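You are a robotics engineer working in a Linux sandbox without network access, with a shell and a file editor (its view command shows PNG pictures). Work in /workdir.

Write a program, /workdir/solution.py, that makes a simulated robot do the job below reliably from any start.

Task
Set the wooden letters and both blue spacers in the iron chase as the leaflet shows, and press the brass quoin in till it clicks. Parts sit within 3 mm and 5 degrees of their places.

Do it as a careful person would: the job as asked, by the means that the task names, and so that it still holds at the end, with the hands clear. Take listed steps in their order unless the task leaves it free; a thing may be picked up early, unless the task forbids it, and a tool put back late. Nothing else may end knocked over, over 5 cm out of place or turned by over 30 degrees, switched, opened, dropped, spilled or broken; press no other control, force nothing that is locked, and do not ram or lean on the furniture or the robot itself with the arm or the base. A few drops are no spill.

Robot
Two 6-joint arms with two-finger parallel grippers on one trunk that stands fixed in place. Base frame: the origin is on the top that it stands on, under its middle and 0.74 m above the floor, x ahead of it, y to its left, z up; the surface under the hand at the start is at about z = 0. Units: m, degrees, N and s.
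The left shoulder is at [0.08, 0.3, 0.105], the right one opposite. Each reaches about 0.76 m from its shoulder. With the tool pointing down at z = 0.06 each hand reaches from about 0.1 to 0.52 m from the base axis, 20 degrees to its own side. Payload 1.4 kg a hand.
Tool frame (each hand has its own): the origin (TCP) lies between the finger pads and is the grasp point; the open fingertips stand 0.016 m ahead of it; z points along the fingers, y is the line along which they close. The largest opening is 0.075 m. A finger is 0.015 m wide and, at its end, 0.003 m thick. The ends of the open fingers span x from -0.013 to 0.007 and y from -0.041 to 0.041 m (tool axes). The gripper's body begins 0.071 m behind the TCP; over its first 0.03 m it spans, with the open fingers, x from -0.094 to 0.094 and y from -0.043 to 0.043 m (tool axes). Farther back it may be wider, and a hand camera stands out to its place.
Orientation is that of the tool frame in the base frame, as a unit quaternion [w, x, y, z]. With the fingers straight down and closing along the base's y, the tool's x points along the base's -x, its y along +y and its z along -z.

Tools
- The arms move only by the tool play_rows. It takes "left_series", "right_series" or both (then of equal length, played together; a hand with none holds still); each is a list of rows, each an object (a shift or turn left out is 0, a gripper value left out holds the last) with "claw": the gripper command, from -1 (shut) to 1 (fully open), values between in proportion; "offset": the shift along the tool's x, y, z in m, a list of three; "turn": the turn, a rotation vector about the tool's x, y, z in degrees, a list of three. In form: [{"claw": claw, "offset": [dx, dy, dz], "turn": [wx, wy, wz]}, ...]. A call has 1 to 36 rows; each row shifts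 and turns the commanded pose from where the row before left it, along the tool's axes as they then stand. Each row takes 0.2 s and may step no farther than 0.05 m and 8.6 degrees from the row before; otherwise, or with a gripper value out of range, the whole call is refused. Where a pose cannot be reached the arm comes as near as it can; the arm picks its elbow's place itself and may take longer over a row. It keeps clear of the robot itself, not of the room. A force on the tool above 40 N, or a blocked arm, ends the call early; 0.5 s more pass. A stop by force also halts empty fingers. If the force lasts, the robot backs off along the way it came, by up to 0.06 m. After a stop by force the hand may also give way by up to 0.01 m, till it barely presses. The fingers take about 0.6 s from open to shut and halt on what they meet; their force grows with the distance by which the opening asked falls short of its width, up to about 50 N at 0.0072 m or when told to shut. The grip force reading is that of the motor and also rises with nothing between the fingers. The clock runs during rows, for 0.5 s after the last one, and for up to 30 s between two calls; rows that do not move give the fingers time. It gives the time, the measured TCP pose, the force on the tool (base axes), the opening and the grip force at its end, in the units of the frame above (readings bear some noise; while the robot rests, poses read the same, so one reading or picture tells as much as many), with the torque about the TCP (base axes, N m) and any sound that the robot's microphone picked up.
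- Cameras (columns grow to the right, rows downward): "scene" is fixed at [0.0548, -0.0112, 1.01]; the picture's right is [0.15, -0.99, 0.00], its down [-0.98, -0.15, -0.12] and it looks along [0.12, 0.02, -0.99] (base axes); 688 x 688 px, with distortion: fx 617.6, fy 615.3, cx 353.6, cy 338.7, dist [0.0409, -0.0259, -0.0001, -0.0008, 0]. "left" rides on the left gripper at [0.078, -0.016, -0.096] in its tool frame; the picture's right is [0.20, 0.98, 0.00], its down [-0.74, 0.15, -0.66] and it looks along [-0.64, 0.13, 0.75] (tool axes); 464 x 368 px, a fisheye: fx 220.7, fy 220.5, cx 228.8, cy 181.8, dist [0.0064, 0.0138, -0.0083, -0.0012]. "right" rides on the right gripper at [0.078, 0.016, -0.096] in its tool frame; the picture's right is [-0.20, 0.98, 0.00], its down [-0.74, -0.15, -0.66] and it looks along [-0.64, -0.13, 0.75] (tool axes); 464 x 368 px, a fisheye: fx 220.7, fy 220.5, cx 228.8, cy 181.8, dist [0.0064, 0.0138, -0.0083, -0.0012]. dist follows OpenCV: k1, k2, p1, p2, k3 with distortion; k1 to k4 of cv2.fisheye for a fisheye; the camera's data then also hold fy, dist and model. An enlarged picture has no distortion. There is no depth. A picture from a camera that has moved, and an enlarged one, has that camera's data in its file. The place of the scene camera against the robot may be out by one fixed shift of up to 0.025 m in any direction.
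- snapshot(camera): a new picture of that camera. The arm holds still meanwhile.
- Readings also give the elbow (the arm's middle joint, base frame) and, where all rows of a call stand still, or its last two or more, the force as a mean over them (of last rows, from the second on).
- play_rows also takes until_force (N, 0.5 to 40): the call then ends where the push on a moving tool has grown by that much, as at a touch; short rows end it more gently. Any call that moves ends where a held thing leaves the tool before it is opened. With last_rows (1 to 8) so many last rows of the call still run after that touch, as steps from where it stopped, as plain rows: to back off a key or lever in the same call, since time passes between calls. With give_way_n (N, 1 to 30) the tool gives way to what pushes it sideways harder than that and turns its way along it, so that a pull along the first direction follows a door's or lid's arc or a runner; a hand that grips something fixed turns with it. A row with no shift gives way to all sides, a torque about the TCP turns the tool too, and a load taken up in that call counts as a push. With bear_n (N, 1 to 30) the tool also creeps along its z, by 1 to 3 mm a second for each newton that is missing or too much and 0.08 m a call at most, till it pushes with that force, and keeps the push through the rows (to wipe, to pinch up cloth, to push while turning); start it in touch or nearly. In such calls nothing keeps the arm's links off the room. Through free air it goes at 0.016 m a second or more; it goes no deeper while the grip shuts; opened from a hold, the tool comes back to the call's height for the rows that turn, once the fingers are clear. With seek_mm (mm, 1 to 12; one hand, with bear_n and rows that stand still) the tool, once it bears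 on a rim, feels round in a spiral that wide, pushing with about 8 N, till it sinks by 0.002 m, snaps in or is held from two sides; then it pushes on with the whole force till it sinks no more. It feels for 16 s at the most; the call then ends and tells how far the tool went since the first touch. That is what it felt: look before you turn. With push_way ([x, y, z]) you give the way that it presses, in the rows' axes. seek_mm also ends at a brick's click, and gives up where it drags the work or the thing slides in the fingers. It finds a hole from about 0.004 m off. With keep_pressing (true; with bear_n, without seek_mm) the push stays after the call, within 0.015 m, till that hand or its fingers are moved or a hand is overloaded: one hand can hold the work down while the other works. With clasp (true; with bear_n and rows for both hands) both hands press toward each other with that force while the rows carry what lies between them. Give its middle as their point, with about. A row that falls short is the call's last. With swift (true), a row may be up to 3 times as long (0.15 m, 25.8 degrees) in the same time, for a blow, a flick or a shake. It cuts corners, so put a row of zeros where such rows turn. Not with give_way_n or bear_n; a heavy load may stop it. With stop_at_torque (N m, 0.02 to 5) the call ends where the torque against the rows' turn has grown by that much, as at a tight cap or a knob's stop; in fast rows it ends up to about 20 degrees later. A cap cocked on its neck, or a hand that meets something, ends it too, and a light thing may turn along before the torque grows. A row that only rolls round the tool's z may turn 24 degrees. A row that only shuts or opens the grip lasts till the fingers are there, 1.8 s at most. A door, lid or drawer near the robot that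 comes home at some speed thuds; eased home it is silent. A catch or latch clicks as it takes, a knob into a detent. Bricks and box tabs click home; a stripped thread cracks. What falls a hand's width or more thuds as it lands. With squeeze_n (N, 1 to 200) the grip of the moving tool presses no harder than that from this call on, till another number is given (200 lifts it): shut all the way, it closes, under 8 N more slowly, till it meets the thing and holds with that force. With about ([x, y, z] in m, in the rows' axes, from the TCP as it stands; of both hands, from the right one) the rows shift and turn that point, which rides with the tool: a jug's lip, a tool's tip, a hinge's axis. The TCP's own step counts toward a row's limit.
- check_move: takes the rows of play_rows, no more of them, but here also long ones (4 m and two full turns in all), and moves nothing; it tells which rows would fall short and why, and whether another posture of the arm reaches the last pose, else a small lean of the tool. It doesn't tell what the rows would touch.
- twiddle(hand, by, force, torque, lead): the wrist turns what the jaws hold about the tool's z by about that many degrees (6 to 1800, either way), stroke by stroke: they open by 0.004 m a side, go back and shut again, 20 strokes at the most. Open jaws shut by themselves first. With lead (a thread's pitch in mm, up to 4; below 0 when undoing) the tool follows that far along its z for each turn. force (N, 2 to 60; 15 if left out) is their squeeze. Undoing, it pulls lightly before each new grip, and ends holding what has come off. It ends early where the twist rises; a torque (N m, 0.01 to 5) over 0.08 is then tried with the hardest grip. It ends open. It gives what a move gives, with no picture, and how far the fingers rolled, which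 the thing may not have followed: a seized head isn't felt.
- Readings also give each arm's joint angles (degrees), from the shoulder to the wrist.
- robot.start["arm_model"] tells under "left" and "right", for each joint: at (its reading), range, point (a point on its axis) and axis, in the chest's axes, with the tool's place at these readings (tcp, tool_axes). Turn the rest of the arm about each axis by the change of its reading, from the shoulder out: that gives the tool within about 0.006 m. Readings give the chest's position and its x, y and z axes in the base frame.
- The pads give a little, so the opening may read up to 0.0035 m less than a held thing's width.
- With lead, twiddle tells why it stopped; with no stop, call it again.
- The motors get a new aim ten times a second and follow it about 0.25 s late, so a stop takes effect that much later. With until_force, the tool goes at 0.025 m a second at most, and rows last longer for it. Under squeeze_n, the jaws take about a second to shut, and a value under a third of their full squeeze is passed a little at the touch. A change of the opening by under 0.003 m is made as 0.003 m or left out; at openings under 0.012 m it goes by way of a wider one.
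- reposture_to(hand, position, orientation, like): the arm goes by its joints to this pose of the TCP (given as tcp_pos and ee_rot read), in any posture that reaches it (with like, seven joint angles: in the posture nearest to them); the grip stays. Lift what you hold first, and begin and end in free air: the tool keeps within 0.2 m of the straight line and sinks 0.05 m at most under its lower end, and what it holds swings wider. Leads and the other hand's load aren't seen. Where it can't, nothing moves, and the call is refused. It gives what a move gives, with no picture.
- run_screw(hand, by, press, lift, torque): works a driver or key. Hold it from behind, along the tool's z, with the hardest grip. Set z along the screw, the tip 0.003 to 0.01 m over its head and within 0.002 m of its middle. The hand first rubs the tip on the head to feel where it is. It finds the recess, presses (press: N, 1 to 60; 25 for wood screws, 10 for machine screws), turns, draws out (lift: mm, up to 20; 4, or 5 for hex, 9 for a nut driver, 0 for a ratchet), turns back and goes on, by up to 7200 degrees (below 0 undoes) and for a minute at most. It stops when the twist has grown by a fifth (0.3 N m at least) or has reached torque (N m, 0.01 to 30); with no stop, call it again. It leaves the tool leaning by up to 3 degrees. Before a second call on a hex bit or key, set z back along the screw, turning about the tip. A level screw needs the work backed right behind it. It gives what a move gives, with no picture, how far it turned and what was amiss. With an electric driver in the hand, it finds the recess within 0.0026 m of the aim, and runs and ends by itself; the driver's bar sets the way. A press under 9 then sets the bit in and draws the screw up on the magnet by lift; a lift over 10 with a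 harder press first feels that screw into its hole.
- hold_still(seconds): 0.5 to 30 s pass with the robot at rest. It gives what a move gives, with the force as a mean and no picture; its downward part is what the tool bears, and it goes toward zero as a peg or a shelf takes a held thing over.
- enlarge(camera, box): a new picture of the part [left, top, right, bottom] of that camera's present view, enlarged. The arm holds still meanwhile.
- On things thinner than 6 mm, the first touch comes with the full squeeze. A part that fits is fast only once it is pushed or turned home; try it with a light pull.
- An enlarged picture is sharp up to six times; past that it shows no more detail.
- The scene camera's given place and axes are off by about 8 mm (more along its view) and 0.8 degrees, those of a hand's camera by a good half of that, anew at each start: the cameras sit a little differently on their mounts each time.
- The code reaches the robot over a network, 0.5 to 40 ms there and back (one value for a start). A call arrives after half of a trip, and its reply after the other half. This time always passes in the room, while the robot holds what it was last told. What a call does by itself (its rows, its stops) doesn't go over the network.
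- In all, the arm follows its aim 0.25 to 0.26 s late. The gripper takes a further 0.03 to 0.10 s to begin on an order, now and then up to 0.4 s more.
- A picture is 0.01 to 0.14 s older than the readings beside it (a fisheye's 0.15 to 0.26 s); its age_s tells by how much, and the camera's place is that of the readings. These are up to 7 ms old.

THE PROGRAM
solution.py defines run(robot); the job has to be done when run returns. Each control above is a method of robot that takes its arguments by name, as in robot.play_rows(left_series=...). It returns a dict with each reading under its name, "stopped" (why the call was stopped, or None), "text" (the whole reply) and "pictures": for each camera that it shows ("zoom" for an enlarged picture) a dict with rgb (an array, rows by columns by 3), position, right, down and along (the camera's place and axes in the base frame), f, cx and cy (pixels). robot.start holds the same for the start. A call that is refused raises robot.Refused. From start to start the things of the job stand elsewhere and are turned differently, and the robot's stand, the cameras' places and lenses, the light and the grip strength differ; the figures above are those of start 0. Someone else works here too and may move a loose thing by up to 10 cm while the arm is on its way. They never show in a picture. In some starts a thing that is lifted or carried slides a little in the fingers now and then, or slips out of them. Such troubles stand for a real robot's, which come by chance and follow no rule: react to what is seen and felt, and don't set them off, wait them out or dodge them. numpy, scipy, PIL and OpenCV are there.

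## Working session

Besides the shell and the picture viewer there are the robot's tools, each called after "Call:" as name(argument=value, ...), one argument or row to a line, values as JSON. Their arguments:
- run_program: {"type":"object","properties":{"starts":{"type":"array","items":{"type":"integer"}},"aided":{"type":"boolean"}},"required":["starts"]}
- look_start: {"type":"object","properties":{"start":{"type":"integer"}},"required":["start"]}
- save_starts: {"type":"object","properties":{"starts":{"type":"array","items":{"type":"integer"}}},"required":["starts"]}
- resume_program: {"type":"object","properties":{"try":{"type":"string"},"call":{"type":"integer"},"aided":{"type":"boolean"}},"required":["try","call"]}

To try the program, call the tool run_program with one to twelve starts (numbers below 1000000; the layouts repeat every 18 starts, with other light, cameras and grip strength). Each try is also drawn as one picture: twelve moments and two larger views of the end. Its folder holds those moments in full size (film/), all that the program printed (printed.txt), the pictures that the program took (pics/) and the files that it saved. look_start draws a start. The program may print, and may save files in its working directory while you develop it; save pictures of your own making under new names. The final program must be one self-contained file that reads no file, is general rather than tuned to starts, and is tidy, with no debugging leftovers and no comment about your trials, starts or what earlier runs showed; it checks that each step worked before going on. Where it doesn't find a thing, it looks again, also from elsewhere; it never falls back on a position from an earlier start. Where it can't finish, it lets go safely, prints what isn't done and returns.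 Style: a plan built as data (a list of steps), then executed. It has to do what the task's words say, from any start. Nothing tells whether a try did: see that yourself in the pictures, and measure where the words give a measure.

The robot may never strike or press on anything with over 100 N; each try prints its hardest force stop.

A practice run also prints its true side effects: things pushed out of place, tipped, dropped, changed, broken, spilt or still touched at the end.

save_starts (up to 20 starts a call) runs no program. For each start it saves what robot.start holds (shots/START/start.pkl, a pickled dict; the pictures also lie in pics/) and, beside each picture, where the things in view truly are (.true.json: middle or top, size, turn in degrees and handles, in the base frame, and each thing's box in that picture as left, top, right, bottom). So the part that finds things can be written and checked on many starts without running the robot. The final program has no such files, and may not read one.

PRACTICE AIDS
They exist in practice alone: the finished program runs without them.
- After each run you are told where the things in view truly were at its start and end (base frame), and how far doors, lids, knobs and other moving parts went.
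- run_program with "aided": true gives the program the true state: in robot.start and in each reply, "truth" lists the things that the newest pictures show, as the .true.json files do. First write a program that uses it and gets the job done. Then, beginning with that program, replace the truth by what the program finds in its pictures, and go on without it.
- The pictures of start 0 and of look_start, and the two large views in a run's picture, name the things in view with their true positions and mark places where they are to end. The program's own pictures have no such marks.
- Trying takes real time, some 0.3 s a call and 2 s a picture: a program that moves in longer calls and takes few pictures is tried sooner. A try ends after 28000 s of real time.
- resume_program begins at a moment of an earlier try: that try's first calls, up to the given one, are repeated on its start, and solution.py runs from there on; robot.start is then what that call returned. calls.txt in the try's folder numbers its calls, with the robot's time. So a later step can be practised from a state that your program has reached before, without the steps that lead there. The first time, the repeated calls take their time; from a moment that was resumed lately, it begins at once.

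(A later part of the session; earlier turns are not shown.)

```bash
cd /workdir; cat src/c_vision.py src/d_arm.py
```

```text
# ------------------------------------------------------------------ fitting shapes to pictures

BLEED = 0.6     # a colour spreads into a darker neighbour by so many pixels for each e-fold of brightness


def sample(image, uv):
    """The image's values at pixel positions of any shape (..., 2)."""
    points = uv.reshape(-1, 2).astype(np.float32)
    padded = np.zeros((-(-len(points) // 1024) * 1024, 2), np.float32)
    padded[:len(points)] = points
    values = cv2.remap(image, padded.reshape(-1, 1024, 2), None, cv2.INTER_LINEAR,
                       borderMode=cv2.BORDER_REPLICATE)
    return values.reshape(len(padded), -1)[:len(points)].reshape(*uv.shape[:-1], -1)


class View:
    """One picture, with its lens and its colour cues."""

    def __init__(self, picture):
        self.picture = picture
        self.rgb = np.ascontiguousarray(picture["rgb"])
        self.size = np.array(self.rgb.shape[1::-1])
        self.f = np.array([picture["f"], picture.get("fy", picture["f"])])
        self.centre = np.array([picture["cx"], picture["cy"]])
        axes = np.column_stack([picture[axis] for axis in ("right", "down", "along")])
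        self.given = pose(picture["position"], Rotation.from_matrix(axes).as_matrix())
        soft = cv2.GaussianBlur(self.rgb.astype(np.float32), (0, 0), 0.7) + 12
        r, g, b = np.log(soft).transpose(2, 0, 1)
        grey = soft.mean(2)
        self.cues = np.dstack([grey / cv2.GaussianBlur(grey, (0, 0), 12), r - 1.6 * g + 0.6 * b, r - b])
        self.slopes = {}

    def project(self, points):
        """Pixels of points in the camera's frame."""
        xy, z = points[:, :2], np.maximum(points[:, 2:], 1e-4)
        model, k = self.picture.get("model"), self.picture.get("dist")
        if model == "fisheye":
            r = np.maximum(norm(xy, axis=1, keepdims=True), 1e-9)
            angle = np.arctan2(r, z)
            xy = xy / r * angle * np.polyval([*k[::-1], 1], angle ** 2)
        elif model:
            r2 = np.minimum(np.square(xy / z).sum(1, keepdims=True), 1)
            xy = xy / z * np.polyval([k[4], k[1], k[0], 1], r2)
        else:
            xy = xy / z
        return xy * self.f + self.centre

    def covers(self, points, margin=4):
        uv = self.project(points)
        return (((uv > margin) & (uv < self.size - 1 - margin)).all(1)
                & (points[:, 2] > 0.52 * norm(points, axis=1)))

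    def slope(self, blur):
        """Steps in each cue across columns and rows, as seen under a blur."""
        if blur not in self.slopes:
            soft = cv2.GaussianBlur(self.cues, (0, 0), blur)
            self.slopes[blur] = [np.dstack(np.gradient(soft[..., cue])[::-1]) * np.float32(2.5 * blur + 1)
                                 for cue in range(3)]
        return self.slopes[blur]


def hidden(points, eye, solids):
    """Which of the points have one of the solids between them and the eye."""
    blocked = np.zeros(len(points), bool)
    for solid in solids:
        rate = (points - eye) @ solid[:, :3].T
        t = (solid[:, 3] - solid[:, :3] @ eye) / np.where(np.abs(rate) < 1e-12, 1e-12, rate)
        enter = np.where(rate < 0, t, 0).max(1)
        blocked |= enter < np.where(rate < 0, 1, t).min(1, initial=1)
    return blocked


@dataclass
class Shot:
    """A picture, the pose of its camera, and the solids that may hide things from it."""
    view: View
    camera: np.ndarray
    solids: tuple = ()

    def behind(self, things):
        return replace(self, solids=(*self.solids, *(solid for thing in things for solid in thing.shape.solids)))

    def pixels(self, points):
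        return self.view.project(apply(inv(self.camera), points))

    def shows(self, shape):
        """Which of the shape's edge points are paint or silhouette that the camera can see."""
        edges, eye = shape.edges, self.camera[:3, 3]
        ray = eye - edges.at
        ray /= norm(ray, axis=1, keepdims=True)
        a, b = (edges.face_a * ray).sum(1), (edges.face_b * ray).sum(1)
        seen = np.where(edges.painted, a > 0.25, a * b < 0) & self.view.covers(apply(inv(self.camera), edges.at))
        beside = edges.at[seen] + edges.out[seen] * 0.7 * MM + ray[seen] * MM
        seen[seen] = ~hidden(beside, eye, [*shape.solids, *self.solids])
        return seen


@dataclass
class Sight:
    """Edges that a picture should show. place(x) takes them into its camera's frame."""
    view: View
    edges: Edges
    place: callable

    def linearised(self, x):
        """Pixels of the edge points, their outward normals, weights and change with each number."""
        view, edges, T = self.view, self.edges, self.place(x)
        uv = view.project(apply(T, edges.at))
        along = view.project(apply(T, edges.at + edges.step)) - uv
        length = np.maximum(norm(along, axis=1), 1e-6)
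        normal = along[:, ::-1] * [1, -1] / length[:, None]
        outward = view.project(apply(T, edges.at + edges.out * 1e-4)) - uv
        normal *= np.sign((normal * outward).sum(1))[:, None]
        change = np.stack([(view.project(apply(self.place(x + d), edges.at)) - uv) / 1e-5
                           for d in np.eye(len(x)) * 1e-5], 2)
        return uv, normal, np.minimum(length / 3, 1), change

    def doubt(self, x, cov):
        """By how many pixels the edges may be off."""
        _, normal, _, change = self.linearised(x)
        across = np.einsum("nu,nuk->nk", normal, change)
        return np.sqrt(np.einsum("nk,kl,nl->n", across, cov, across).mean())

    def scores(self, x, steps, blur):
        """How well the edges lie on those of the blurred picture after each of many steps from x."""
        edges, (uv, normal, weight, change) = self.edges, self.linearised(x)
        slope, score = self.view.slope(int(np.clip(2 ** round(np.log2(blur)), 1, 8))), np.zeros(len(steps))
        for cue in np.unique(edges.cue):
            k = edges.cue == cue
            found = sample(slope[cue], uv[k] + np.moveaxis(change[k] @ steps.T, 2, 0))
            score += np.clip(-(found * normal[k]).sum(2) / edges.contrast[k], -0.2, 1) @ weight[k]
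        return score / weight.sum()

    def measure(self, x, reach):
        """For each edge point: how many pixels off the picture has its edge, how clear that is,
        the point's weight, and how it moves across its edge with each number."""
        edges, (uv, normal, weight, change) = self.edges, self.linearised(x)
        each, offsets = np.arange(len(edges)), np.arange(-2 * reach - 2, 2 * reach + 2.5) / 2
        profiles = sample(self.view.cues, uv[:, None] + normal[:, None] * offsets[:, None])
        profile, light = profiles[each, :, edges.cue], profiles[..., LIGHT]
        step = (profile[:, :-4] - profile[:, 4:]) * 1.5 / edges.contrast[:, None]
        offsets = offsets[2:-2]
        peak = (step[:, 1:-1] >= step[:, :-2]) & (step[:, 1:-1] > step[:, 2:])
        appeal = peak * np.clip(step[:, 1:-1], 0, 2) * np.exp(-(offsets[1:-1] / reach) ** 2)
        k = appeal.argmax(1) + 1
        before, top, after = step[each, k - 1], step[each, k], step[each, k + 1]
        found = offsets[k] + np.clip(0.25 * (after - before) / np.maximum(2 * top - before - after, 1e-6), -1, 1)
        found -= BLEED * np.log(light[each, k - 1] / light[each, k + 5]) * (edges.cue != LIGHT)
        strength = np.clip((top - 0.25) / 0.5, 0, 1) * (appeal.max(1) > 0)
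        return found, strength, weight, np.einsum("nu,nuk->nk", normal, change)


@dataclass
class Fit:
    x: np.ndarray
    cov: np.ndarray
    match: float = 0.0      # the share of the edges that lie on edges of the pictures
    paint: float = 0.0      # above 0 where paint shows as it should, below 0 where it is missing


def search(sights, cov, count=1500):
    """Finds the edges from far off: ever tighter random guesses on ever sharper pictures."""
    rng = np.random.default_rng(0)
    sights = [replace(sight, edges=sight.edges[rng.permutation(len(sight.edges))[:220]]) for sight in sights]
    x, scatter, information = np.zeros(len(cov)), cov * 1.5, np.linalg.inv(cov)
    for _ in range(9):
        doubts = [sight.doubt(x, scatter) for sight in sights]
        if max(doubts) < 1.2:
            break
        steps = rng.multivariate_normal(x * 0, scatter, count, check_valid="ignore")
        steps[0] = 0
        guesses = x + steps
        score = np.mean([sight.scores(x, steps, doubt / 3) for sight, doubt in zip(sights, doubts)], 0)
        score -= 0.004 * np.einsum("gk,kl,gl->g", guesses, information, guesses)
        best = guesses[np.argsort(-score)[:count // 50]]
        x = best[0]
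        scatter = (best - x).T @ (best - x) / len(best) * 0.7 + 0.03 * scatter
    return x


def refine(sights, cov, x):
    """Draws the edges onto the nearest ones in the pictures, paying no heed to stray points."""
    prior = np.linalg.inv(cov)
    for reach in 6, 4, 3, 2, 1.5, 1.5:
        found, strength, weight, across = map(np.concatenate, zip(*(sight.measure(x, reach) for sight in sights)))
        dx = x * 0
        for _ in range(4):
            weighted = across.T * (weight * strength / (1 + ((found - across @ dx) / (0.5 * reach)) ** 2) ** 2)
            information = weighted @ across + prior
            dx = np.linalg.solve(information, weighted @ found - prior @ x)
        x = x + dx
    match = strength * (np.abs(found - across @ dx) < 1)
    painted = weight * np.concatenate([sight.edges.painted for sight in sights])
    return Fit(x, np.linalg.inv(information), match @ weight / weight.sum(),
               (match - 0.5) @ painted / (painted.sum() + 3))


def fit(sights_at, cov):
    """Fits numbers x, whose prior is (0, cov), to pictures. sights_at(x) tells what these should show."""
    result = Fit(np.zeros(len(cov)), cov)
    for rough in True, False:
        sights = [sight for sight in sights_at(result.x) if len(sight.edges) >= 8]
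        if not sights:
            return Fit(result.x * 0, cov)
        result = refine(sights, cov, search(sights, cov) if rough else result.x)
    return result


def fit_part(part, sigmas, *shots):
    """The part with its shift and turn fitted, along the axes it is given in."""
    shape, centre = SHAPES[part.kind], pose(part.centre)
    free = np.diag(sigmas)[:, np.nonzero(sigmas)[0]]

    def placed(camera, x):
        return inv(camera) @ centre @ nudge(free @ x) @ inv(centre) @ part.pose

    def sights_at(x):
        moved = shape.moved(placed(np.eye(4), x))
        return [Sight(shot.view, shape.edges[shot.shows(moved)], partial(placed, shot.camera)) for shot in shots]

    result = fit(sights_at, np.eye(free.shape[1]))
    return Part(part.kind, placed(np.eye(4), result.x), result.match, result.paint)


def sweep(shot, part, radius):
    """Tries a part at every yaw near its place. Gives it as it fits best."""
    shape, centre, best = SHAPES[part.kind], pose(part.centre), (-1.0, part)
    shifts = np.mgrid[-radius:radius + 1e-6:1.5 * MM, -radius:radius + 1e-6:1.5 * MM].reshape(2, -1).T
    blur = shot.view.f[0] * MM / norm(shot.camera[:3, 3] - part.centre)
    for yaw in np.arange(0, 360 if part.kind in ONE_WAY and part.upright else 180, 7.5) * DEG:
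        T = centre @ flat(0, 0, yaw) @ inv(centre) @ part.pose
        edges = shape.edges[shot.shows(shape.moved(T))]
        if len(edges) > 20:
            sight = Sight(shot.view, edges, lambda x: inv(shot.camera) @ pose((*x, 0)) @ T)
            score = sight.scores(np.zeros(2), shifts, blur)
            if score.max() > best[0]:
                best = score.max(), Part(part.kind, pose((*shifts[score.argmax()], 0)) @ T)
    return best[1]


# ------------------------------------------------------------------ the arms

class Trouble(Exception):
    """A step did not go as planned, so the bench has to be looked over again."""


JOINTS = [0, 1, 3, 4, 5, 6]                                         # the third reading is no joint
FRICTION = np.array([0.42, 1.12, 0.92, 0.55, 0.6, 0.62]) * DEG      # a motor trails its aim by this
BACKLASH = np.array([0.23, 0.08, 0.02, 0.06, 0.08, 0.07]) * DEG     # and its link trails it by this
PASSING = np.array([0.15, 0.1, 0.1, 0.25, 0.2, 0.15]) * DEG         # errors that change with posture
SCATTER = np.array([0.1, 0.2, 0.25, 0.2, 0.12, 0.12]) * DEG         # how far off a joint comes to rest
WEIGHTS = np.array([1, 1, 1, 0.04, 0.04, 0.04])                     # weighs turns against shifts
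READY = np.array([0, 5, 92, 72, 90, 0]) * DEG
PARKED = READY - [70 * DEG, 0, 0, 0, 0, 0]
WIDEST = 0.075


class Arm:
    """One arm. Its errors against the map are learnt from what its camera sees:
    the base's shift and turn, the tool's shift, and lasting and passing joint offsets."""

    def __init__(self, robot, side):
        start = robot.start
        model = start["arm_model"][side]
        chest = pose(start["chest position"], np.transpose(start["chest axes"]))
        self.robot, self.side = robot, side
        self.zero = np.radians(model["at"])[JOINTS]
        self.range = np.radians(model["range"])[JOINTS].T
        self.points = apply(chest, model["point"])[JOINTS]
        self.axes = np.array(model["axis"])[JOINTS] @ chest[:3, :3].T
        self.axes /= norm(self.axes, axis=1, keepdims=True)
        self.home = chest @ pose(model["tcp"], Rotation.from_matrix(np.transpose(model["tool_axes"])).as_matrix())
        stand = box((-0.036, -0.1, 0), (0.036, 0.1, 0.02)) + box((-0.045, -0.045, 0), (0.06, 0.045, 0.14))
        self.base_solids = stand.moved(flat(*self.points[0, :2], 0)).solids
        self.forget()
        self.trail = np.array([FRICTION, FRICTION])     # going backwards and forwards
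        self.links = self.zero
        self.note(start)
        self.mount = inv(self.read) @ View(start["pictures"][side]).given
        self.calibrated = False
        self.aim = None         # the joints last commanded; None where the robot has set its own aim
        self.held = None        # the part in the fingers, with its pose in the tool frame

    def forget(self):
        self.errors = np.zeros(21)
        self.cov = spread([12 * MM] * 2, 3 * MM, [0.7 * DEG] * 3, [1.2 * MM] * 3,
                          [0.4 * DEG] * 3, [2.1 * DEG] * 3, PASSING)
        self.trust = 0          # rises with each look that fits the map, and falls with each that does not

    def note(self, reply):
        """Takes in the readings of a reply."""
        w, x, y, z = reply[self.side + "_ee_rot"]
        self.read = pose(reply[self.side + "_tcp_pos"], Rotation.from_quat([x, y, z, w]).as_matrix())
        self.opening = reply[self.side + "_width"]
        self.motors = np.radians(reply[self.side + "_joint angles"])[JOINTS]
        links = np.clip(self.links, self.motors - BACKLASH, self.motors + BACKLASH)
        kept = 0.92 * np.exp(-norm(links - self.links))
        fading = np.r_[np.ones(15), np.full(6, kept)]
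        self.links, self.errors = links, self.errors * fading
        self.cov = self.cov * np.outer(fading, fading) + spread(np.zeros(15), PASSING) * (1 - kept ** 2)
        return reply

    def chain(self, q):
        """The tool's pose as the robot reckons it, and its change with each joint."""
        T, lines = np.eye(4), []
        for point, axis, angle in zip(self.points, self.axes, q - self.zero):
            lines.append((T[:3, :3] @ point + T[:3, 3], T[:3, :3] @ axis))
            R = cv2.Rodrigues(axis * angle)[0]
            T = T @ pose(point - R @ point, R)
        T = T @ self.home
        points, axes = np.transpose(lines, (1, 0, 2))
        return T, np.vstack([np.cross(axes, T[:3, 3] - points).T, axes.T])

    def tool_at(self, q, errors=None):
        e = self.errors if errors is None else errors
        return nudge(e[:6]) @ self.chain(q + e[9:15] + e[15:])[0] @ pose(e[6:9])

    @property
    def tool(self):
        return self.tool_at(self.links)

    @property
    def camera(self):
        return self.tool @ self.mount

    @property
    def parked(self):
        return np.abs(self.links - PARKED).max() < 5 * DEG

    @property
    def limits(self):
        """Both the aim and the true angle of a joint have to stay in its range."""
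        (low, high), offsets = self.range, self.errors[9:15]
        return (low + np.maximum(FRICTION + 0.6 * DEG, 1.8 * DEG - offsets),
                high - np.maximum(FRICTION + 0.6 * DEG, 1.8 * DEG + offsets))

    @property
    def outline(self):
        """Points on the hand and on what it holds, in the tool frame."""
        return np.vstack([gripper_points(self.opening)] + ([self.held.corners] if self.held else []))

    def solve(self, goal):
        """Joints that put the tool at the goal; at a joint's limit the tool leans instead.
        Also tells whether the goal is met."""
        e, (low, high) = self.errors, self.limits
        goal = inv(nudge(e[:6])) @ goal @ pose(-e[6:9])
        q, offsets = READY.copy(), e[9:15] + e[15:]
        reach = goal[:3, 3] - self.points[0]
        q[0] = np.sign(self.axes[0, 2]) * np.arctan2(reach[1], reach[0])
        T, J = self.chain(q)
        q[5] = gap(T, goal)[3:] @ J[3:, 5]
        for _ in range(25):
            q = np.clip(q, low, high)
            T, J = self.chain(q + offsets)
            miss, free = gap(T, goal) * WEIGHTS, np.ones(6, bool)
            for _ in range(2):
                A = J * WEIGHTS[:, None] * free
                step = np.linalg.solve(A.T @ A + 1e-6 * np.eye(6), A.T @ miss)
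                free &= np.where(step > 0, q < high, q > low)
            if np.abs(step).max() < 1e-4:
                break
            q = q + step * min(1, 0.5 / np.abs(step).max())
        return np.clip(q, low, high), norm(miss) < 0.2 * MM

    def take_aim(self):
        """Lifts the hand into free air and sets the robot's aim to where it stands, so that it is known again."""
        if self.read[2, 3] < 0.07:
            self.play([{"offset": (self.read[2, :3] * 0.01).tolist()}] * 4 + [{}] * 2)
        T, motors = self.chain(self.motors)[0], self.motors
        x, y, z, w = Rotation.from_matrix(T[:3, :3]).as_quat().tolist()
        self.note(self.robot.reposture_to(hand=self.side, position=T[:3, 3].tolist(), orientation=[w, x, y, z],
                                          like=np.degrees(np.insert(motors, 2, 0)).tolist()))
        self.aim = motors

    def play(self, rows):
        """Plays rows. The aim is unknown afterwards unless they all ran as given."""
        aim, self.aim = self.aim, None
        for first in range(0, len(rows), 36):
            reply = self.note(self.robot.play_rows(**{self.side + "_series": rows[first:first + 36]}))
            if reply["stopped"] or "out of reach" in reply["text"]:
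                raise Trouble(f"the {self.side} arm stopped: {reply['stopped'] or 'out of reach'}")
        self.aim = aim
        return reply

    def follow(self, aims):
        """Plays one row for each of these aims of the joints, and waits for the arm."""
        path = [self.chain(q)[0] for q in [self.aim, *aims]]
        steps = [inv(a) @ b for a, b in zip(path, path[1:])]
        self.aim = aims[-1]
        return self.play([{"offset": T[:3, 3].tolist(), "turn": np.degrees(rotvec(T)).tolist()} for T in steps]
                         + [{}] * 3)

    def push(self, shift):
        """Moves the aim on, to press harder on what the hand touches."""
        way = np.linalg.solve(self.chain(self.aim)[1], np.r_[shift, 0, 0, 0])
        return self.follow([self.aim + way / 2, self.aim + way])

    def glide(self, q, pace=0.04, touching=False):
        """Moves straight in joint space. Friction and backlash are taken up first, and joints
        that stay are eased. In free air, each move shows anew how far the motors trail."""
        if self.aim is None:
            self.take_aim()
        way, before = q - self.links, self.motors
        sign = np.sign(way).astype(int)
        which = (sign > 0).astype(int), np.arange(6)
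        load = np.r_[1, max(norm(self.chain(q)[0][:2, 3] - self.points[0, :2]) / 0.28, 0.8), 1, 1, 1, 1]
        first = np.where(sign, self.links + sign * (self.trail[which] * load + BACKLASH), before)
        easing = np.linspace(self.aim, first, 2 + int(np.abs(first - self.aim).sum() / (8 * DEG)))[1:]
        tenths = [self.chain(first + way * t)[0] for t in np.linspace(0, 1, 11)]
        steps = np.array([gap(a, b) for a, b in zip(tenths, tenths[1:])])
        count = 10 * max(norm(steps[:, :3], axis=1).max() / pace, norm(steps[:, 3:], axis=1).max() / (8 * DEG))
        speed = np.ones(1) if count < 0.4 else np.r_[1 / 3, 2 / 3, np.ones(max(int(count) - 1, 0)), 2 / 3, 1 / 3]
        reply = self.follow([*easing, *first + np.outer(np.cumsum(speed) / speed.sum(), way)])
        if not touching:
            seen = np.clip(sign * (self.aim - self.motors) / load, 0.2 * FRICTION, 2 * FRICTION) - self.trail[which]
            slid = sign * (self.motors - before) > 0.15 * DEG
            self.trail[which] += np.where(slid, 0.5 * seen, np.maximum(seen, 0))
        return reply

    def go(self, goal, pace=0.04, touching=False):
        """A joint that starts to move scatters, so one with little to do rests if others can make up for it."""
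        way = self.solve(goal)[0] - self.links
        J = self.chain(self.links + way)[1] * WEIGHTS[:, None]
        options = []
        for moving in product((False, True), repeat=6):
            if (moving | (np.abs(way) < 1.5 * DEG)).all():
                rest = J @ (way * np.logical_not(moving))
                more = np.linalg.lstsq(J * moving, rest)[0]
                options.append((norm(np.r_[rest - J @ more, norm(J, axis=0) * SCATTER * moving]), (way + more) * moving))
        way = min(options, key=lambda option: option[0])[1]
        return self.glide(self.links + way, pace, touching)

    def open(self, width):
        self.play([{"claw": float(np.clip(2 * width / WIDEST - 1, -1, 1))}, {}])

    def calibrate(self):
        """Finds how the camera sits on the hand from the outline of the fingers."""
        view = View(self.robot.enlarge(camera=self.side, box=[132, 90, 332, 290])["pictures"]["zoom"])
        given, fingers = self.mount, Shape(gripper_shape(self.opening).edges, HOUSING.solids)

        def sights_at(x):
            seen = Shot(view, given @ nudge(x)).shows(fingers)
            return [Sight(view, fingers.edges[seen], lambda x: inv(given @ nudge(x)))]

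        result = fit(sights_at, spread([5 * MM] * 3, [0.6 * DEG] * 3))
        if result.match > 0.7:
            self.mount, self.calibrated = given @ nudge(result.x), True

    def shot(self, view, camera):
        """A picture from the hand, in which the fingers and what they hold hide things."""
        own = gripper_shape(self.opening) + (self.held.shape if self.held else NOTHING)
        return Shot(view, camera, [solid_moved(solid, camera @ inv(self.mount), 1.5 * MM) for solid in own.solids])

    def look(self, things):
        """Takes a picture, and learns from the known things in it where the hand truly is."""
        view, camera = View(self.robot.snapshot(camera=self.side)["pictures"][self.side]), self.camera
        near = sum((t.shape for t in things if norm(t.pose[:3, 3] - camera[:3, 3]) < 0.4), NOTHING)
        moves = [inv(camera) @ self.tool_at(self.links, self.errors + d) @ self.mount for d in np.eye(21) * 1e-4]
        H = np.transpose([np.r_[T[:3, 3], rotvec(T)] for T in moves]) / 1e-4
        prior = H @ self.cov @ H.T

        def sights_at(x):
            seen = self.shot(view, camera @ nudge(x)).shows(near)
            return [Sight(view, near.edges[seen], lambda x: inv(camera @ nudge(x)))]

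        result = fit(sights_at, prior)
        if result.match > 0.4:
            gain = self.cov @ H.T @ np.linalg.inv(prior)
            self.errors = self.errors + gain @ result.x
            self.cov = self.cov - gain @ (prior - result.cov) @ gain.T
        self.trust = min(self.trust + 1, 4) if result.match > 0.5 else max(self.trust - 1, 0)
        return self.shot(view, self.camera)
```

```bash
cd /workdir; cat src/e_bench.py src/f_plan.py
```

```text
# ------------------------------------------------------------------ the map of the bench

CELL = 2 * MM
GRID = np.mgrid[-0.02:0.68:CELL, -0.54:0.54:CELL].transpose(1, 2, 0)
CLUTTER_HEIGHT = 0.038
ON_TABLE = np.array([2 * MM, 2 * MM, 0, 0, 0, 4 * DEG])                 # the doubt about a part's pose
FALLEN = np.array([3 * MM, 3 * MM, 7 * MM, 12 * DEG, 12 * DEG, 5 * DEG])


def disc(diameter):
    cells = int(diameter / CELL) | 1
    return cv2.getStructuringElement(cv2.MORPH_ELLIPSE, (cells, cells))


def grown(mask, by):
    return cv2.dilate(mask.astype(np.uint8), disc(2 * by)) > 0


def distance_to(mask):
    return cv2.distanceTransform(np.uint8(~mask), cv2.DIST_L2, 5) * CELL


def look_up(chart, points):
    cells = np.clip(np.round((points[:, :2] - GRID[0, 0]) / CELL), 0, np.subtract(chart.shape, 1))
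    return chart[tuple(cells.astype(int).T)]


class TopView:
    """A picture drawn anew as seen from straight above, with what is not bare table in it."""

    def __init__(self, shot):
        self.shot, view = shot, shot.view
        points = apply(inv(shot.camera), np.c_[GRID.reshape(-1, 2), np.full(GRID[..., 0].size, BODY / 2)])
        uv = view.project(points).reshape(GRID.shape)
        self.seen = view.covers(points).reshape(GRID.shape[:2])
        middle = self.seen & (np.abs(GRID - (0.25, 0)) < (0.2, 0.25)).all(2)
        cues, light = sample(view.cues, uv), sample(view.rgb, uv).max(2) + np.float32(1)
        self.cues, self.bright = cues - np.median(cues[middle], 0), light / np.median(light[middle])
        warmth = self.seen * self.cues[..., WARM]
        self.warm, self.blue = (warmth > 0.14) | self.seen & (self.cues[..., RED] > 0.12), warmth < -0.6
        self.lines = self.seen * cv2.morphologyEx(self.bright, cv2.MORPH_BLACKHAT, disc(10 * MM))
        self.cluttered = (self.lines > 0.15) | self.warm | (warmth < -0.11) | self.seen & (self.bright < 0.62)

    def outline(self, corners):
        """The cells that a convex thing covers."""
        eye, mask = self.shot.camera[:3, 3], np.zeros(self.seen.shape, np.uint8)
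        points = eye + (corners - eye) * (BODY / 2 - eye[2]) / (corners - eye)[:, 2:]
        cells = np.round((points[:, :2] - GRID[0, 0]) / CELL)[:, ::-1].astype(np.int32)
        return cv2.fillConvexPoly(mask, cv2.convexHull(cells), 1) > 0

    def covered(self, parts, margin):
        return grown(sum((self.outline(part.corners) for part in parts), np.zeros(self.seen.shape)) > 0, margin)

    def patches(self, skipped):
        """Patches in the colours of the parts, nearest first, each with the kinds it may be."""
        found = []
        for mask, kinds in (self.blue, ["spacer"]), (self.warm, ["quoin", *GLYPHS]):
            mask = cv2.morphologyEx(np.uint8(mask & ~skipped), cv2.MORPH_CLOSE, disc(10 * MM))
            count, labels = cv2.connectedComponents(cv2.morphologyEx(mask, cv2.MORPH_OPEN, disc(6 * MM)))
            found += [(GRID[labels == i], kinds) for i in range(1, count)]
        found = [(cells, kinds) for cells, kinds in found if 140e-6 < len(cells) * CELL ** 2 < 5000e-6]
        return sorted(found, key=lambda patch: patch[0][:, 0].mean())

    def chases(self):
        """Patches that are long and dark with light table round them, fitted as the chase, best first."""
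        dark = np.float32(np.clip(2.5 * (0.95 - self.bright), 0, 1) * self.seen)
        offsets = np.mgrid[-0.15:0.151:CELL, -0.15:0.151:CELL].transpose(1, 2, 0)
        yaws, scores, found = np.arange(-180, 0, 5) * DEG, [], []
        for yaw in yaws:
            beyond = (np.abs(offsets @ flat(0, 0, yaw)[:2, :2]) - CHASE_HALF).max(2)
            inside, ring = beyond < 0, (beyond > 2 * MM) & (beyond < 20 * MM)
            scores.append(cv2.filter2D(dark, -1, inside / inside.sum() - ring / ring.sum()).ravel())
        score, yaw, cells = np.max(scores, 0), yaws[np.argmax(scores, 0)], GRID.reshape(-1, 2)
        for _ in range(8):
            best = score.argmax()
            guess = Part("chase", flat(*cells[best], yaw[best]))
            found.append(fit_part(guess, [6 * MM, 6 * MM, 0, 0, 0, 3 * DEG], self.shot))
            score[norm(cells - cells[best], axis=1) < 0.08] = -1
        return sorted(found, key=lambda chase: -chase.match)


def identify(shot, cells, ways):
    """Fits parts that lie in these ways to a patch of table."""
    radius = np.clip(np.ptp(cells, axis=0).max() / 2 - 16 * MM, 4.5 * MM, 30 * MM)
    return [fit_part(sweep(shot, way.set_on(*cells.mean(0)), radius), ON_TABLE, shot) for way in ways]


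def rating(part):
    return part.match + part.paint + 0.1 * part.upright


class Bench:
    """What stands where. The map's frame is the base frame as the scene camera sees it."""

    def __init__(self, robot):
        self.robot = robot
        self.lift = 0.0         # how much higher the scene camera is than it says
        self.chase = None
        self.row = []           # the parts that have been set in the chase
        self.loose = []
        self.odd = []           # guesses at patches that need a closer look, each with its picture
        self.doubted = []       # places where a hand did not see the part that it came for
        self.foreign = np.ones(GRID.shape[:2], bool)    # cells of other things in the parts' colours
        self.top = self.to_clutter = self.to_leaflet = None

    @property
    def surveyed(self):
        return self.to_leaflet is not None

    @property
    def parts(self):
        return self.row + self.loose

    @property
    def things(self):
        return [self.chase, *self.parts]

    def lacks(self, kind):
        return sum(part.kind == kind for part in self.parts) < ROW.count(kind)

    # the chase

    def along(self, T):
        """Where along the chase a pose lies."""
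        return (inv(self.chase.pose) @ T)[0, 3]

    def row_end(self):
        return self.along(self.row[-1].pose) + WIDTHS[self.row[-1].kind] / 2 if self.row else -WELL_HALF[0]

    def seats(self, kind, x):
        """The poses that a part may have in the chase at x."""
        return [self.chase.pose @ flat(x, 0, turn, FLOOR) for turn in ([0] if kind in ONE_WAY else [0, np.pi])]

    def on_chase(self, part):
        return (np.abs(apply(inv(self.chase.pose), part.corners)[:, :2]) < CHASE_HALF).all(1).any()

    # pictures from above

    def overview(self):
        view = View(self.robot.snapshot(camera="scene")["pictures"]["scene"])
        self.top = TopView(Shot(view, raised(view.given, self.lift)))

    def zoom(self, points):
        """An enlarged scene picture round the points."""
        uv, size = self.top.shot.pixels(points), self.top.shot.view.size
        half = int(max(np.ptp(uv, axis=0).max() / 2 + 8, size.min() / 12 + 1))
        u, v = np.clip((uv.min(0) + uv.max(0)) / 2, half, size - half).astype(int).tolist()
        reply = self.robot.enlarge(camera="scene", box=[u - half, v - half, u + half, v + half])
        view = View(reply["pictures"]["zoom"])
        return Shot(view, raised(view.given, self.lift))

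    def find_chase(self):
        """Its known size also tells how high the scene camera is. Its front rail bears a label."""
        self.overview()
        for guess in self.top.chases()[:3]:
            shot = self.zoom(apply(guess.pose, np.c_[rectangle(0.15, 0.04), np.zeros(4)]))
            chase = fit_part(guess, [4 * MM, 4 * MM, 15 * MM, 0, 0, 2 * DEG], shot)
            if chase.match > 0.55:
                break
        else:
            raise Trouble("the chase was not found")
        label = np.mgrid[-0.015:0.015:0.5 * MM, 0.022:0.027:0.5 * MM, RIM:1].reshape(3, -1).T
        back, front = (sample(shot.view.cues, shot.pixels(apply(chase.pose, label * (1, side, 1))))[:, LIGHT].std()
                       for side in (1, -1))
        self.lift -= chase.pose[2, 3]
        self.chase = Part("chase", flat(*chase.pose[:2, 3], yaw_of(chase.pose) + np.pi * (back > 2 * front)))
        self.top = None

    def survey(self):
        """Looks the table over. Parts round which nothing has changed are taken to be where they were."""
        before = self.top
        self.overview()
        top = self.top
        if before:
            changed = np.abs(cv2.GaussianBlur(top.cues - before.cues, (0, 0), 1)[..., RED:]).max(2) > 0.08
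            self.loose = [part for part in self.loose if not (changed & top.outline(part.corners)).any()]
        self.check_row()
        self.scan(top, self.zoom)
        if not self.odd:
            self.take_in(top, self.zoom, ~self.foreign)
        if not self.surveyed:
            self.foreign = grown((top.warm | top.blue) & ~top.covered(self.parts, 10 * MM), 4 * MM)
        self.map_clutter()

    def check_row(self):
        """Measures the row anew. It ends before the first part that is not in its place."""
        if self.row:
            shot = self.zoom(np.vstack([part.corners for part in self.row]))
            seen = [fit_part(part, ON_TABLE, shot.behind(t for t in (self.chase, *self.row) if t is not part))
                    for part in self.row]
            self.row = []
            self.loose += [part for part in seen if part.match > 0.4 and part.paint >= 0]
        self.extend_row()

    def extend_row(self):
        """Parts that stand in the chase, next after the row and the right way round, belong to it."""
        for part in sorted(self.loose, key=lambda part: self.along(part.pose)):
            x = self.along(part.pose)
            if [part.kind] == ROW[len(self.row):][:1] and x - WIDTHS[part.kind] / 2 < self.row_end() + 10 * MM:
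                for seat in self.seats(part.kind, x):
                    if (np.abs(gap(seat, part.pose)) < [2 * MM, 2 * MM, 3 * MM, *[5 * DEG] * 3]).all():
                        self.loose.remove(part)
                        self.row.append(replace(part, pose=seat))

    # parts that are lacking

    def patches(self, top, skipped):
        """The patches that may be lacking parts."""
        for cells, kinds in top.patches(skipped | top.covered(self.parts, 2 * MM)):
            if kinds := list(filter(self.lacks, kinds)):
                yield cells, kinds, np.c_[cells.mean(0) + rectangle(0.035, 0.035), np.zeros(4)]

    def take_in(self, top, closer, skipped, fallen=False):
        """Takes in the parts that stand on the open table. closer(points) gives a picture round the points.
        A spacer has no paint to show that it stands, so where parts may have fallen it is tried lying too."""
        found = []
        for cells, kinds, around in self.patches(top, skipped):
            ways = rests("spacer")[:3] if fallen and "spacer" in kinds else [rests(kind)[0] for kind in kinds]
            found += [part for part in identify(closer(around), cells, ways)
                      if part.paint >= 0 and not self.on_chase(part)
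                      and all(norm(part.centre - place) > 10 * MM for place in self.doubted)]
            self.enter(found, 0.85)
        self.enter(found, 0.5)

    def enter(self, found, least):
        """Takes in the parts that match at least so well, best first, where no other one is."""
        for part in sorted(found, key=rating, reverse=True):
            apart = all(norm(part.centre - other.centre) > 12 * MM for other in self.parts)
            if part.match > least and apart and self.lacks(part.kind):
                self.loose.append(part)

    def scan(self, top, closer):
        """Takes in what has newly turned up in a picture, and notes as odd what one picture can't settle."""
        skipped = self.foreign | (self.surveyed and self.to_leaflet == 0)
        self.take_in(top, closer, skipped, fallen=True)
        self.odd = []
        for cells, kinds, around in self.patches(top, skipped):
            shot = closer(around).behind(self.things)
            self.odd.append((shot, identify(shot, cells, [way for kind in kinds for way in rests(kind)[:3]])))

    def examine(self, guesses, shots):
        """Fits guesses, each every way round, to pictures from several sides, and takes in the best."""
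        found = []
        for guess, turn in product(guesses, np.eye(4, 3, -1) * np.pi):
            if guess.kind != "spacer" or not turn.any():
                part = guess.turned(turn).set_on(*guess.centre[:2], FLOOR * self.on_chase(guess))
                found.append(fit_part(part, FALLEN, *shots))
        self.enter([max(found, key=rating)], 0.3)
        self.extend_row()

    # what is in the way

    def map_clutter(self):
        """Notes how far each cell is from things that are no part of the job, and from the leaflets."""
        top = self.top
        rest = ~top.covered(self.parts, 10 * MM) & ~grown(top.outline(self.chase.shape.edges.at), 12 * MM)
        self.to_clutter = distance_to(top.cluttered & rest)
        if not self.surveyed:
            ink = (top.lines > 0.08) & rest & (np.abs(GRID[..., 0] - self.chase.pose[0, 3] - 0.26) < 0.12)
            _, labels, boxes, _ = cv2.connectedComponentsWithStats(np.uint8(grown(ink, 6 * MM)))
            leaflets = np.zeros(rest.shape, np.uint8)
            for label in 1 + np.flatnonzero(boxes[1:, 2:4].max(1) * CELL > 0.11):
                cv2.fillConvexPoly(leaflets, cv2.convexHull(cv2.findNonZero(np.uint8(ink & (labels == label)))), 1)
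            self.to_leaflet = distance_to(np.cumsum(leaflets, 0) > 0)

    def leeway(self, points):
        """How far the points stay from clutter, and from the leaflets, which lean back by 30 degrees."""
        clutter = np.maximum(look_up(self.to_clutter, points) - 2 * MM, points[:, 2] - CLUTTER_HEIGHT)
        leaflet = look_up(self.to_leaflet, points - np.outer(points[:, 2], (0.58, 0, 0)))
        return clutter.min(), leaflet.min()


# ------------------------------------------------------------------ choosing grips

DOWN = pose(turn=np.diag([-1.0, 1.0, -1.0]))
DEPTH = 8.5 * MM                                    # how far the fingers reach down a part's sides
PAD = np.array([-3 * MM, 0, TIP - DEPTH])           # this point of the fingers meets the middle of a part's top
TIP_CORNERS = np.array([[x, 0, TIP] for x in FINGER_CUTS[0, :2]])
ROBOT_SOLIDS = (box((-0.045, -0.045, 0), (0.045, 0.045, 0.05)).solids
                + box((-0.03, -0.03, 0), (0.03, 0.03, 1), (LIGHT, 0), 1).solids)
YAWS = np.arange(0, 360, 30) * DEG
ROLL_COST = 16                                      # of each quarter turn that a part is from upright
LEANING, ROLLING = (0, 12, -12, 24, -24), (45, -45)


def distance(points, solids):
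    return min(((points @ solid[:, :3].T - solid[:, 3]).max(1).min() for solid in solids), default=1.0)


def short_of(value, wanted):
    """A cost that is 0 where there is as much as wanted, and 1 where there is nothing."""
    return max(1 - value / wanted, 0) ** 2


def rolls_left(rest):
    return round(1 - rest.pose[2, 2])


@dataclass
class Grip:
    tool: np.ndarray        # the tool's pose in the part's frame
    axis: int               # of the part, along which the fingers close
    width: float
    opening: float
    cost: float

    def suits(self, rest):
        """Whether the hand stays over the table while the part lies so."""
        tool = rest.pose @ self.tool
        return tool[2, 2] < -0.7 and apply(tool, gripper_points(self.opening))[:, 2].min() > 2 * MM


def grips(rest, leans):
    """Grips from above on a part that lies so, plainest first. Those that lean far may go deeper too."""
    found, middle = [], rest.corners.mean(0)
    top = rest.centre[2] + np.abs(rest.pose[2, :3]) @ rest.size / 2
    axes, depths = np.flatnonzero(np.abs(rest.pose[2, :3]) < 0.5), (0, -3, 4) if leans == ROLLING else (0, -3)
    for axis, sign, lean, shift, deeper, spare in product(axes, (1, -1), leans, (0, 4, -4), depths, (6, 3)):
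        across = sign * rest.pose[:3, axis]
        tool = flat(*middle[:2], np.arctan2(-across[0], across[1])) @ pose((shift * MM, 0, 0)) @ DOWN
        tool = tool @ pose(turn=(0, lean * DEG, 0)) @ pose(-PAD)
        tool = raised(tool, top - DEPTH - deeper * MM - apply(tool, TIP_CORNERS)[:, 2].min())
        width = np.ptp(rest.corners @ across)
        cost = (lean / 16) ** 2 + 0.2 * abs(shift) + 0.6 * max(-deeper, 0) + 0.2 * (6 - spare)
        found.append(Grip(inv(rest.pose) @ tool, axis, width, width + 2 * spare * MM, cost))
    return sorted(found, key=lambda grip: grip.cost)


def seating_grips(kind):
    """In the chase the fingers close across the rails; in the quoin's tight place they must not stand out."""
    return [grip for grip in grips(rests(kind)[0], LEANING) if grip.axis == 1][:4 if kind == "quoin" else None]


def ways_on(rest):
    """How a part may lie after its next move, with the grips for that: rolled towards upright, or as it does."""
    rolling = grips(rest, ROLLING) if rolls_left(rest) else []
    ways = [(after, [grip for grip in rolling if grip.suits(after)])
            for after in rests(rest.kind) if rolls_left(after) == rolls_left(rest) - 1]
    return [way for way in ways if way[1]] + [(rest, grips(rest, LEANING))]


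@dataclass
class Move:
    """One arm takes a part with a grip and sets it down at the goal."""
    cost: float
    arm: Arm = None
    part: Part = None
    grip: Grip = None
    goal: np.ndarray = None
    into_chase: bool = False


class Planner:
    def __init__(self, bench, arms):
        self.bench, self.arms = bench, arms
        self.failed = []        # (arm, tool pose) of what came to nothing

    # where a hand can be

    def clear_of_robot(self, arm, points):
        """How far the hand's points stay from the robot's bases and post, and how far the arm does."""
        points = apply(inv(nudge(arm.errors[:6])), points)
        shoulder, reach = arm.points[0, :2], points[:, :2].mean(0) - arm.points[0, :2]
        past_post = norm(shoulder + reach * np.clip(-shoulder @ reach / (reach @ reach), 0, 1)) - 0.05
        bases = [solid for other in self.arms for solid in other.base_solids]
        return distance(points, ROBOT_SOLIDS + bases), past_post

    def strain(self, arm, tool, opening, part=None):
        """What it costs to have the hand there, for the part: infinite where it can't be, small with room."""
        points = apply(tool, gripper_points(opening))
        low = points[points[:, 2] < 0.06]
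        near = [t for t in self.bench.parts if t is not part and (norm(low - t.centre, axis=1) < 0.035).any()]
        solids = [solid_moved(solid, t.pose) for t in (self.bench.chase, *near) for solid in SHAPES[t.kind].solids]
        room = min(distance(points, solids), points[:, 2].min())
        (clutter, leaflet), (own, past_post) = self.bench.leeway(points), self.clear_of_robot(arm, points)
        if min(room, leaflet, own, past_post) < 0.3 * MM:
            return np.inf
        q, reached = arm.solve(tool)
        if not reached:
            return np.inf
        reach = norm(tool[:2, 3] - arm.points[0, :2])
        tried = sum(a is arm and norm(gap(T, tool) * WEIGHTS) < 0.018 for a, T in self.failed)
        return (4 * short_of(room, 4 * MM) + 3 * short_of(clutter, 10 * MM) + 8 * short_of(leaflet, 0.025)
                + 6 * short_of(own, 0.025) + 8 * short_of(past_post, 0.045) + 1.5 * tried
                + 3 * short_of(np.abs(q - arm.limits).min(), 6 * DEG)
                + 8 * short_of(reach - 0.12, 0.1) + 10 * short_of(q[2], 65 * DEG))

    def best_pose(self, tools, opening, part=None):
        """The arm and the one of these tool poses that cost least, near poses first; None if all are barred."""
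        costs = [(self.strain(arm, tool, opening, part) + 4 * norm(tool[:2, 3] - arm.points[0, :2]), arm, tool)
                 for arm, tool in product(self.arms, tools)]
        cost, arm, tool = min(costs, key=lambda option: option[0])
        return (arm, tool) if cost < np.inf else None

    def route(self, arm, q):
        """Joints to pass on the way to q. The arm folds in at either end as far as it must to stay clear."""
        outline = arm.outline

        def room(q):
            points = apply(arm.tool_at(q), outline)
            return np.r_[self.bench.leeway(points)[1], self.clear_of_robot(arm, points), points[:, 2].min() - 0.015]

        wanted, options = np.minimum(0.9 * np.minimum(room(arm.links), room(q)), 0.03), []
        for folds in product((0, 0.5, 1), repeat=2):
            stops = [end + fold * (READY - end) * [0, 1, 1, 1, 1, 0]
                     for end, fold in zip((arm.links, q), folds) if fold]
            path = [arm.links, *stops, q]
            least = np.min([room(q) for a, b in zip(path, path[1:]) for q in np.linspace(a, b, 14)], 0)
            options.append((np.maximum(wanted - least, 0) @ (3, 1, 1, 1) + 1e-4 * sum(folds), stops))
            if not options[-1][0]:
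                break
        return min(options, key=lambda option: option[0])[1]

    # where a part can go

    def spots(self, part, count=14):
        """Free places on the table, as (cost, x, y): roomy, near the part and well apart."""
        bench, top = self.bench, self.bench.top
        taken = top.covered([other for other in bench.loose if other is not part], 0) | ~top.seen
        taken |= top.outline(bench.chase.shape.edges.at)
        room = np.min([bench.to_clutter, bench.to_leaflet - 0.02, distance_to(taken)], 0)
        reach = np.max([norm(GRID - arm.points[0, :2], axis=2) for arm in self.arms], 0)
        cost = (3 * np.maximum(1 - room / 0.06, 0) + 2 * norm(GRID - part.centre[:2], axis=2)
                + 10 * np.maximum(reach - 0.42, 0))
        cost[(room < 0.03) | (GRID[..., 0] < 0.08) | (GRID[..., 0] > 0.42)] = np.inf
        spots = []
        while len(spots) < count and np.isfinite(cost.min()):
            xy = GRID.reshape(-1, 2)[cost.argmin()]
            spots.append((cost.min(), *xy))
            cost[norm(GRID - xy, axis=2) < 0.04] = np.inf
        return spots

    def stopovers(self, part, rest, seats):
        """Poses on the table, as (cost, pose), from which the part, lying so, can go on:
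        to one of the seats if it stands upright, and else a roll further."""
        ways = []
        for arm, grip in product(self.arms, ways_on(rest)[0][1][:4] if rolls_left(rest) else seating_grips(part.kind)[:2]):
            costs = [self.strain(arm, seat @ grip.tool, grip.opening, part) for seat in seats if rest.upright]
            ways.append((min(costs, default=0), arm, grip))
        found = []
        for (extra, x, y), yaw in product(self.spots(part), YAWS):
            T = flat(x, y, yaw) @ rest.pose
            cost = min((cost + self.strain(arm, T @ grip.tool, grip.opening, part)
                        for cost, arm, grip in ways if cost < np.inf), default=np.inf)
            if cost < np.inf:
                found.append((extra + 2 * cost + ROLL_COST * rolls_left(rest), T))
        return sorted(found, key=lambda goal: goal[0])

    def refuge(self, arm):
        """The tool pose in which an arm can best put down what it holds, as it hangs."""
        part, options = Part(arm.held.kind, arm.tool @ arm.held.pose), []
        for (extra, x, y), yaw in product(self.spots(part), YAWS):
            tool = Part(part.kind, flat(0, 0, yaw) @ part.pose).set_on(x, y).pose @ inv(arm.held.pose)
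            options.append((extra + self.strain(arm, tool, arm.opening + 12 * MM), tool))
        cost, tool = min(options, key=lambda option: option[0], default=(np.inf, None))
        if cost == np.inf:
            raise Trouble(f"there is no room to put the {part.kind} down")
        return tool

    # what to do next

    def best_move(self, part, grips, goals, best):
        """The cheapest move to one of the goals, given as (cost, pose) cheapest first, if it beats the best."""
        for grip, arm in product(grips, self.arms):
            if not goals or grip.cost + goals[0][0] >= best.cost:
                break
            cost = grip.cost + self.strain(arm, part.pose @ grip.tool, grip.opening, part)
            for extra, goal in goals:
                if cost + extra >= best.cost:
                    break
                total = cost + extra + self.strain(arm, goal @ grip.tool, grip.opening, part)
                if total < best.cost:
                    best = Move(total, arm, part, grip, goal)
        return best

    def to_table(self, parts, seats, best):
        """The cheapest move of one of the parts to a stopover, if it beats the best."""
        for part in parts:
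            rest = max(rests(part.kind), key=lambda rest: rest.pose[2, :3] @ part.pose[2, :3])
            for after, options in ways_on(rest):
                if ROLL_COST * rolls_left(after) < best.cost:
                    best = self.best_move(part, options, self.stopovers(part, after, seats), best)
        return best

    def next_move(self):
        """What lies on the chase goes first. The next part of the row goes straight in if an arm can do
        that well, and else to a stopover. If it can't be gripped, a neighbour makes room."""
        bench, kind = self.bench, ROW[len(self.bench.row)]
        x = bench.row_end() + WIDTHS[kind] / 2 + 5 * MM
        seats = [raised(seat, 3 * MM) for seat in bench.seats(kind, x)]
        parts = list(filter(bench.on_chase, bench.loose))
        if [part.kind for part in parts] not in ([], [kind]):
            seats = []
        parts = parts or [part for part in bench.loose if part.kind == kind]
        direct = Move(np.inf)
        for part in parts:
            direct = self.best_move(part, seating_grips(kind), [(0, seat) for seat in seats if part.upright], direct)
        best = self.to_table(parts, seats, Move(direct.cost - 2))
        if direct.arm and not best.arm:
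            return replace(direct, goal=raised(direct.goal, -3 * MM), into_chase=True)
        if not best.arm:
            near = [other for other, part in product(bench.loose, parts) if 0 < norm(other.centre - part.centre) < 0.06]
            best = self.to_table(near, [], best)
        if not best.arm:
            raise Trouble(f"no grip was found on the {parts[0].kind}")
        return best
```

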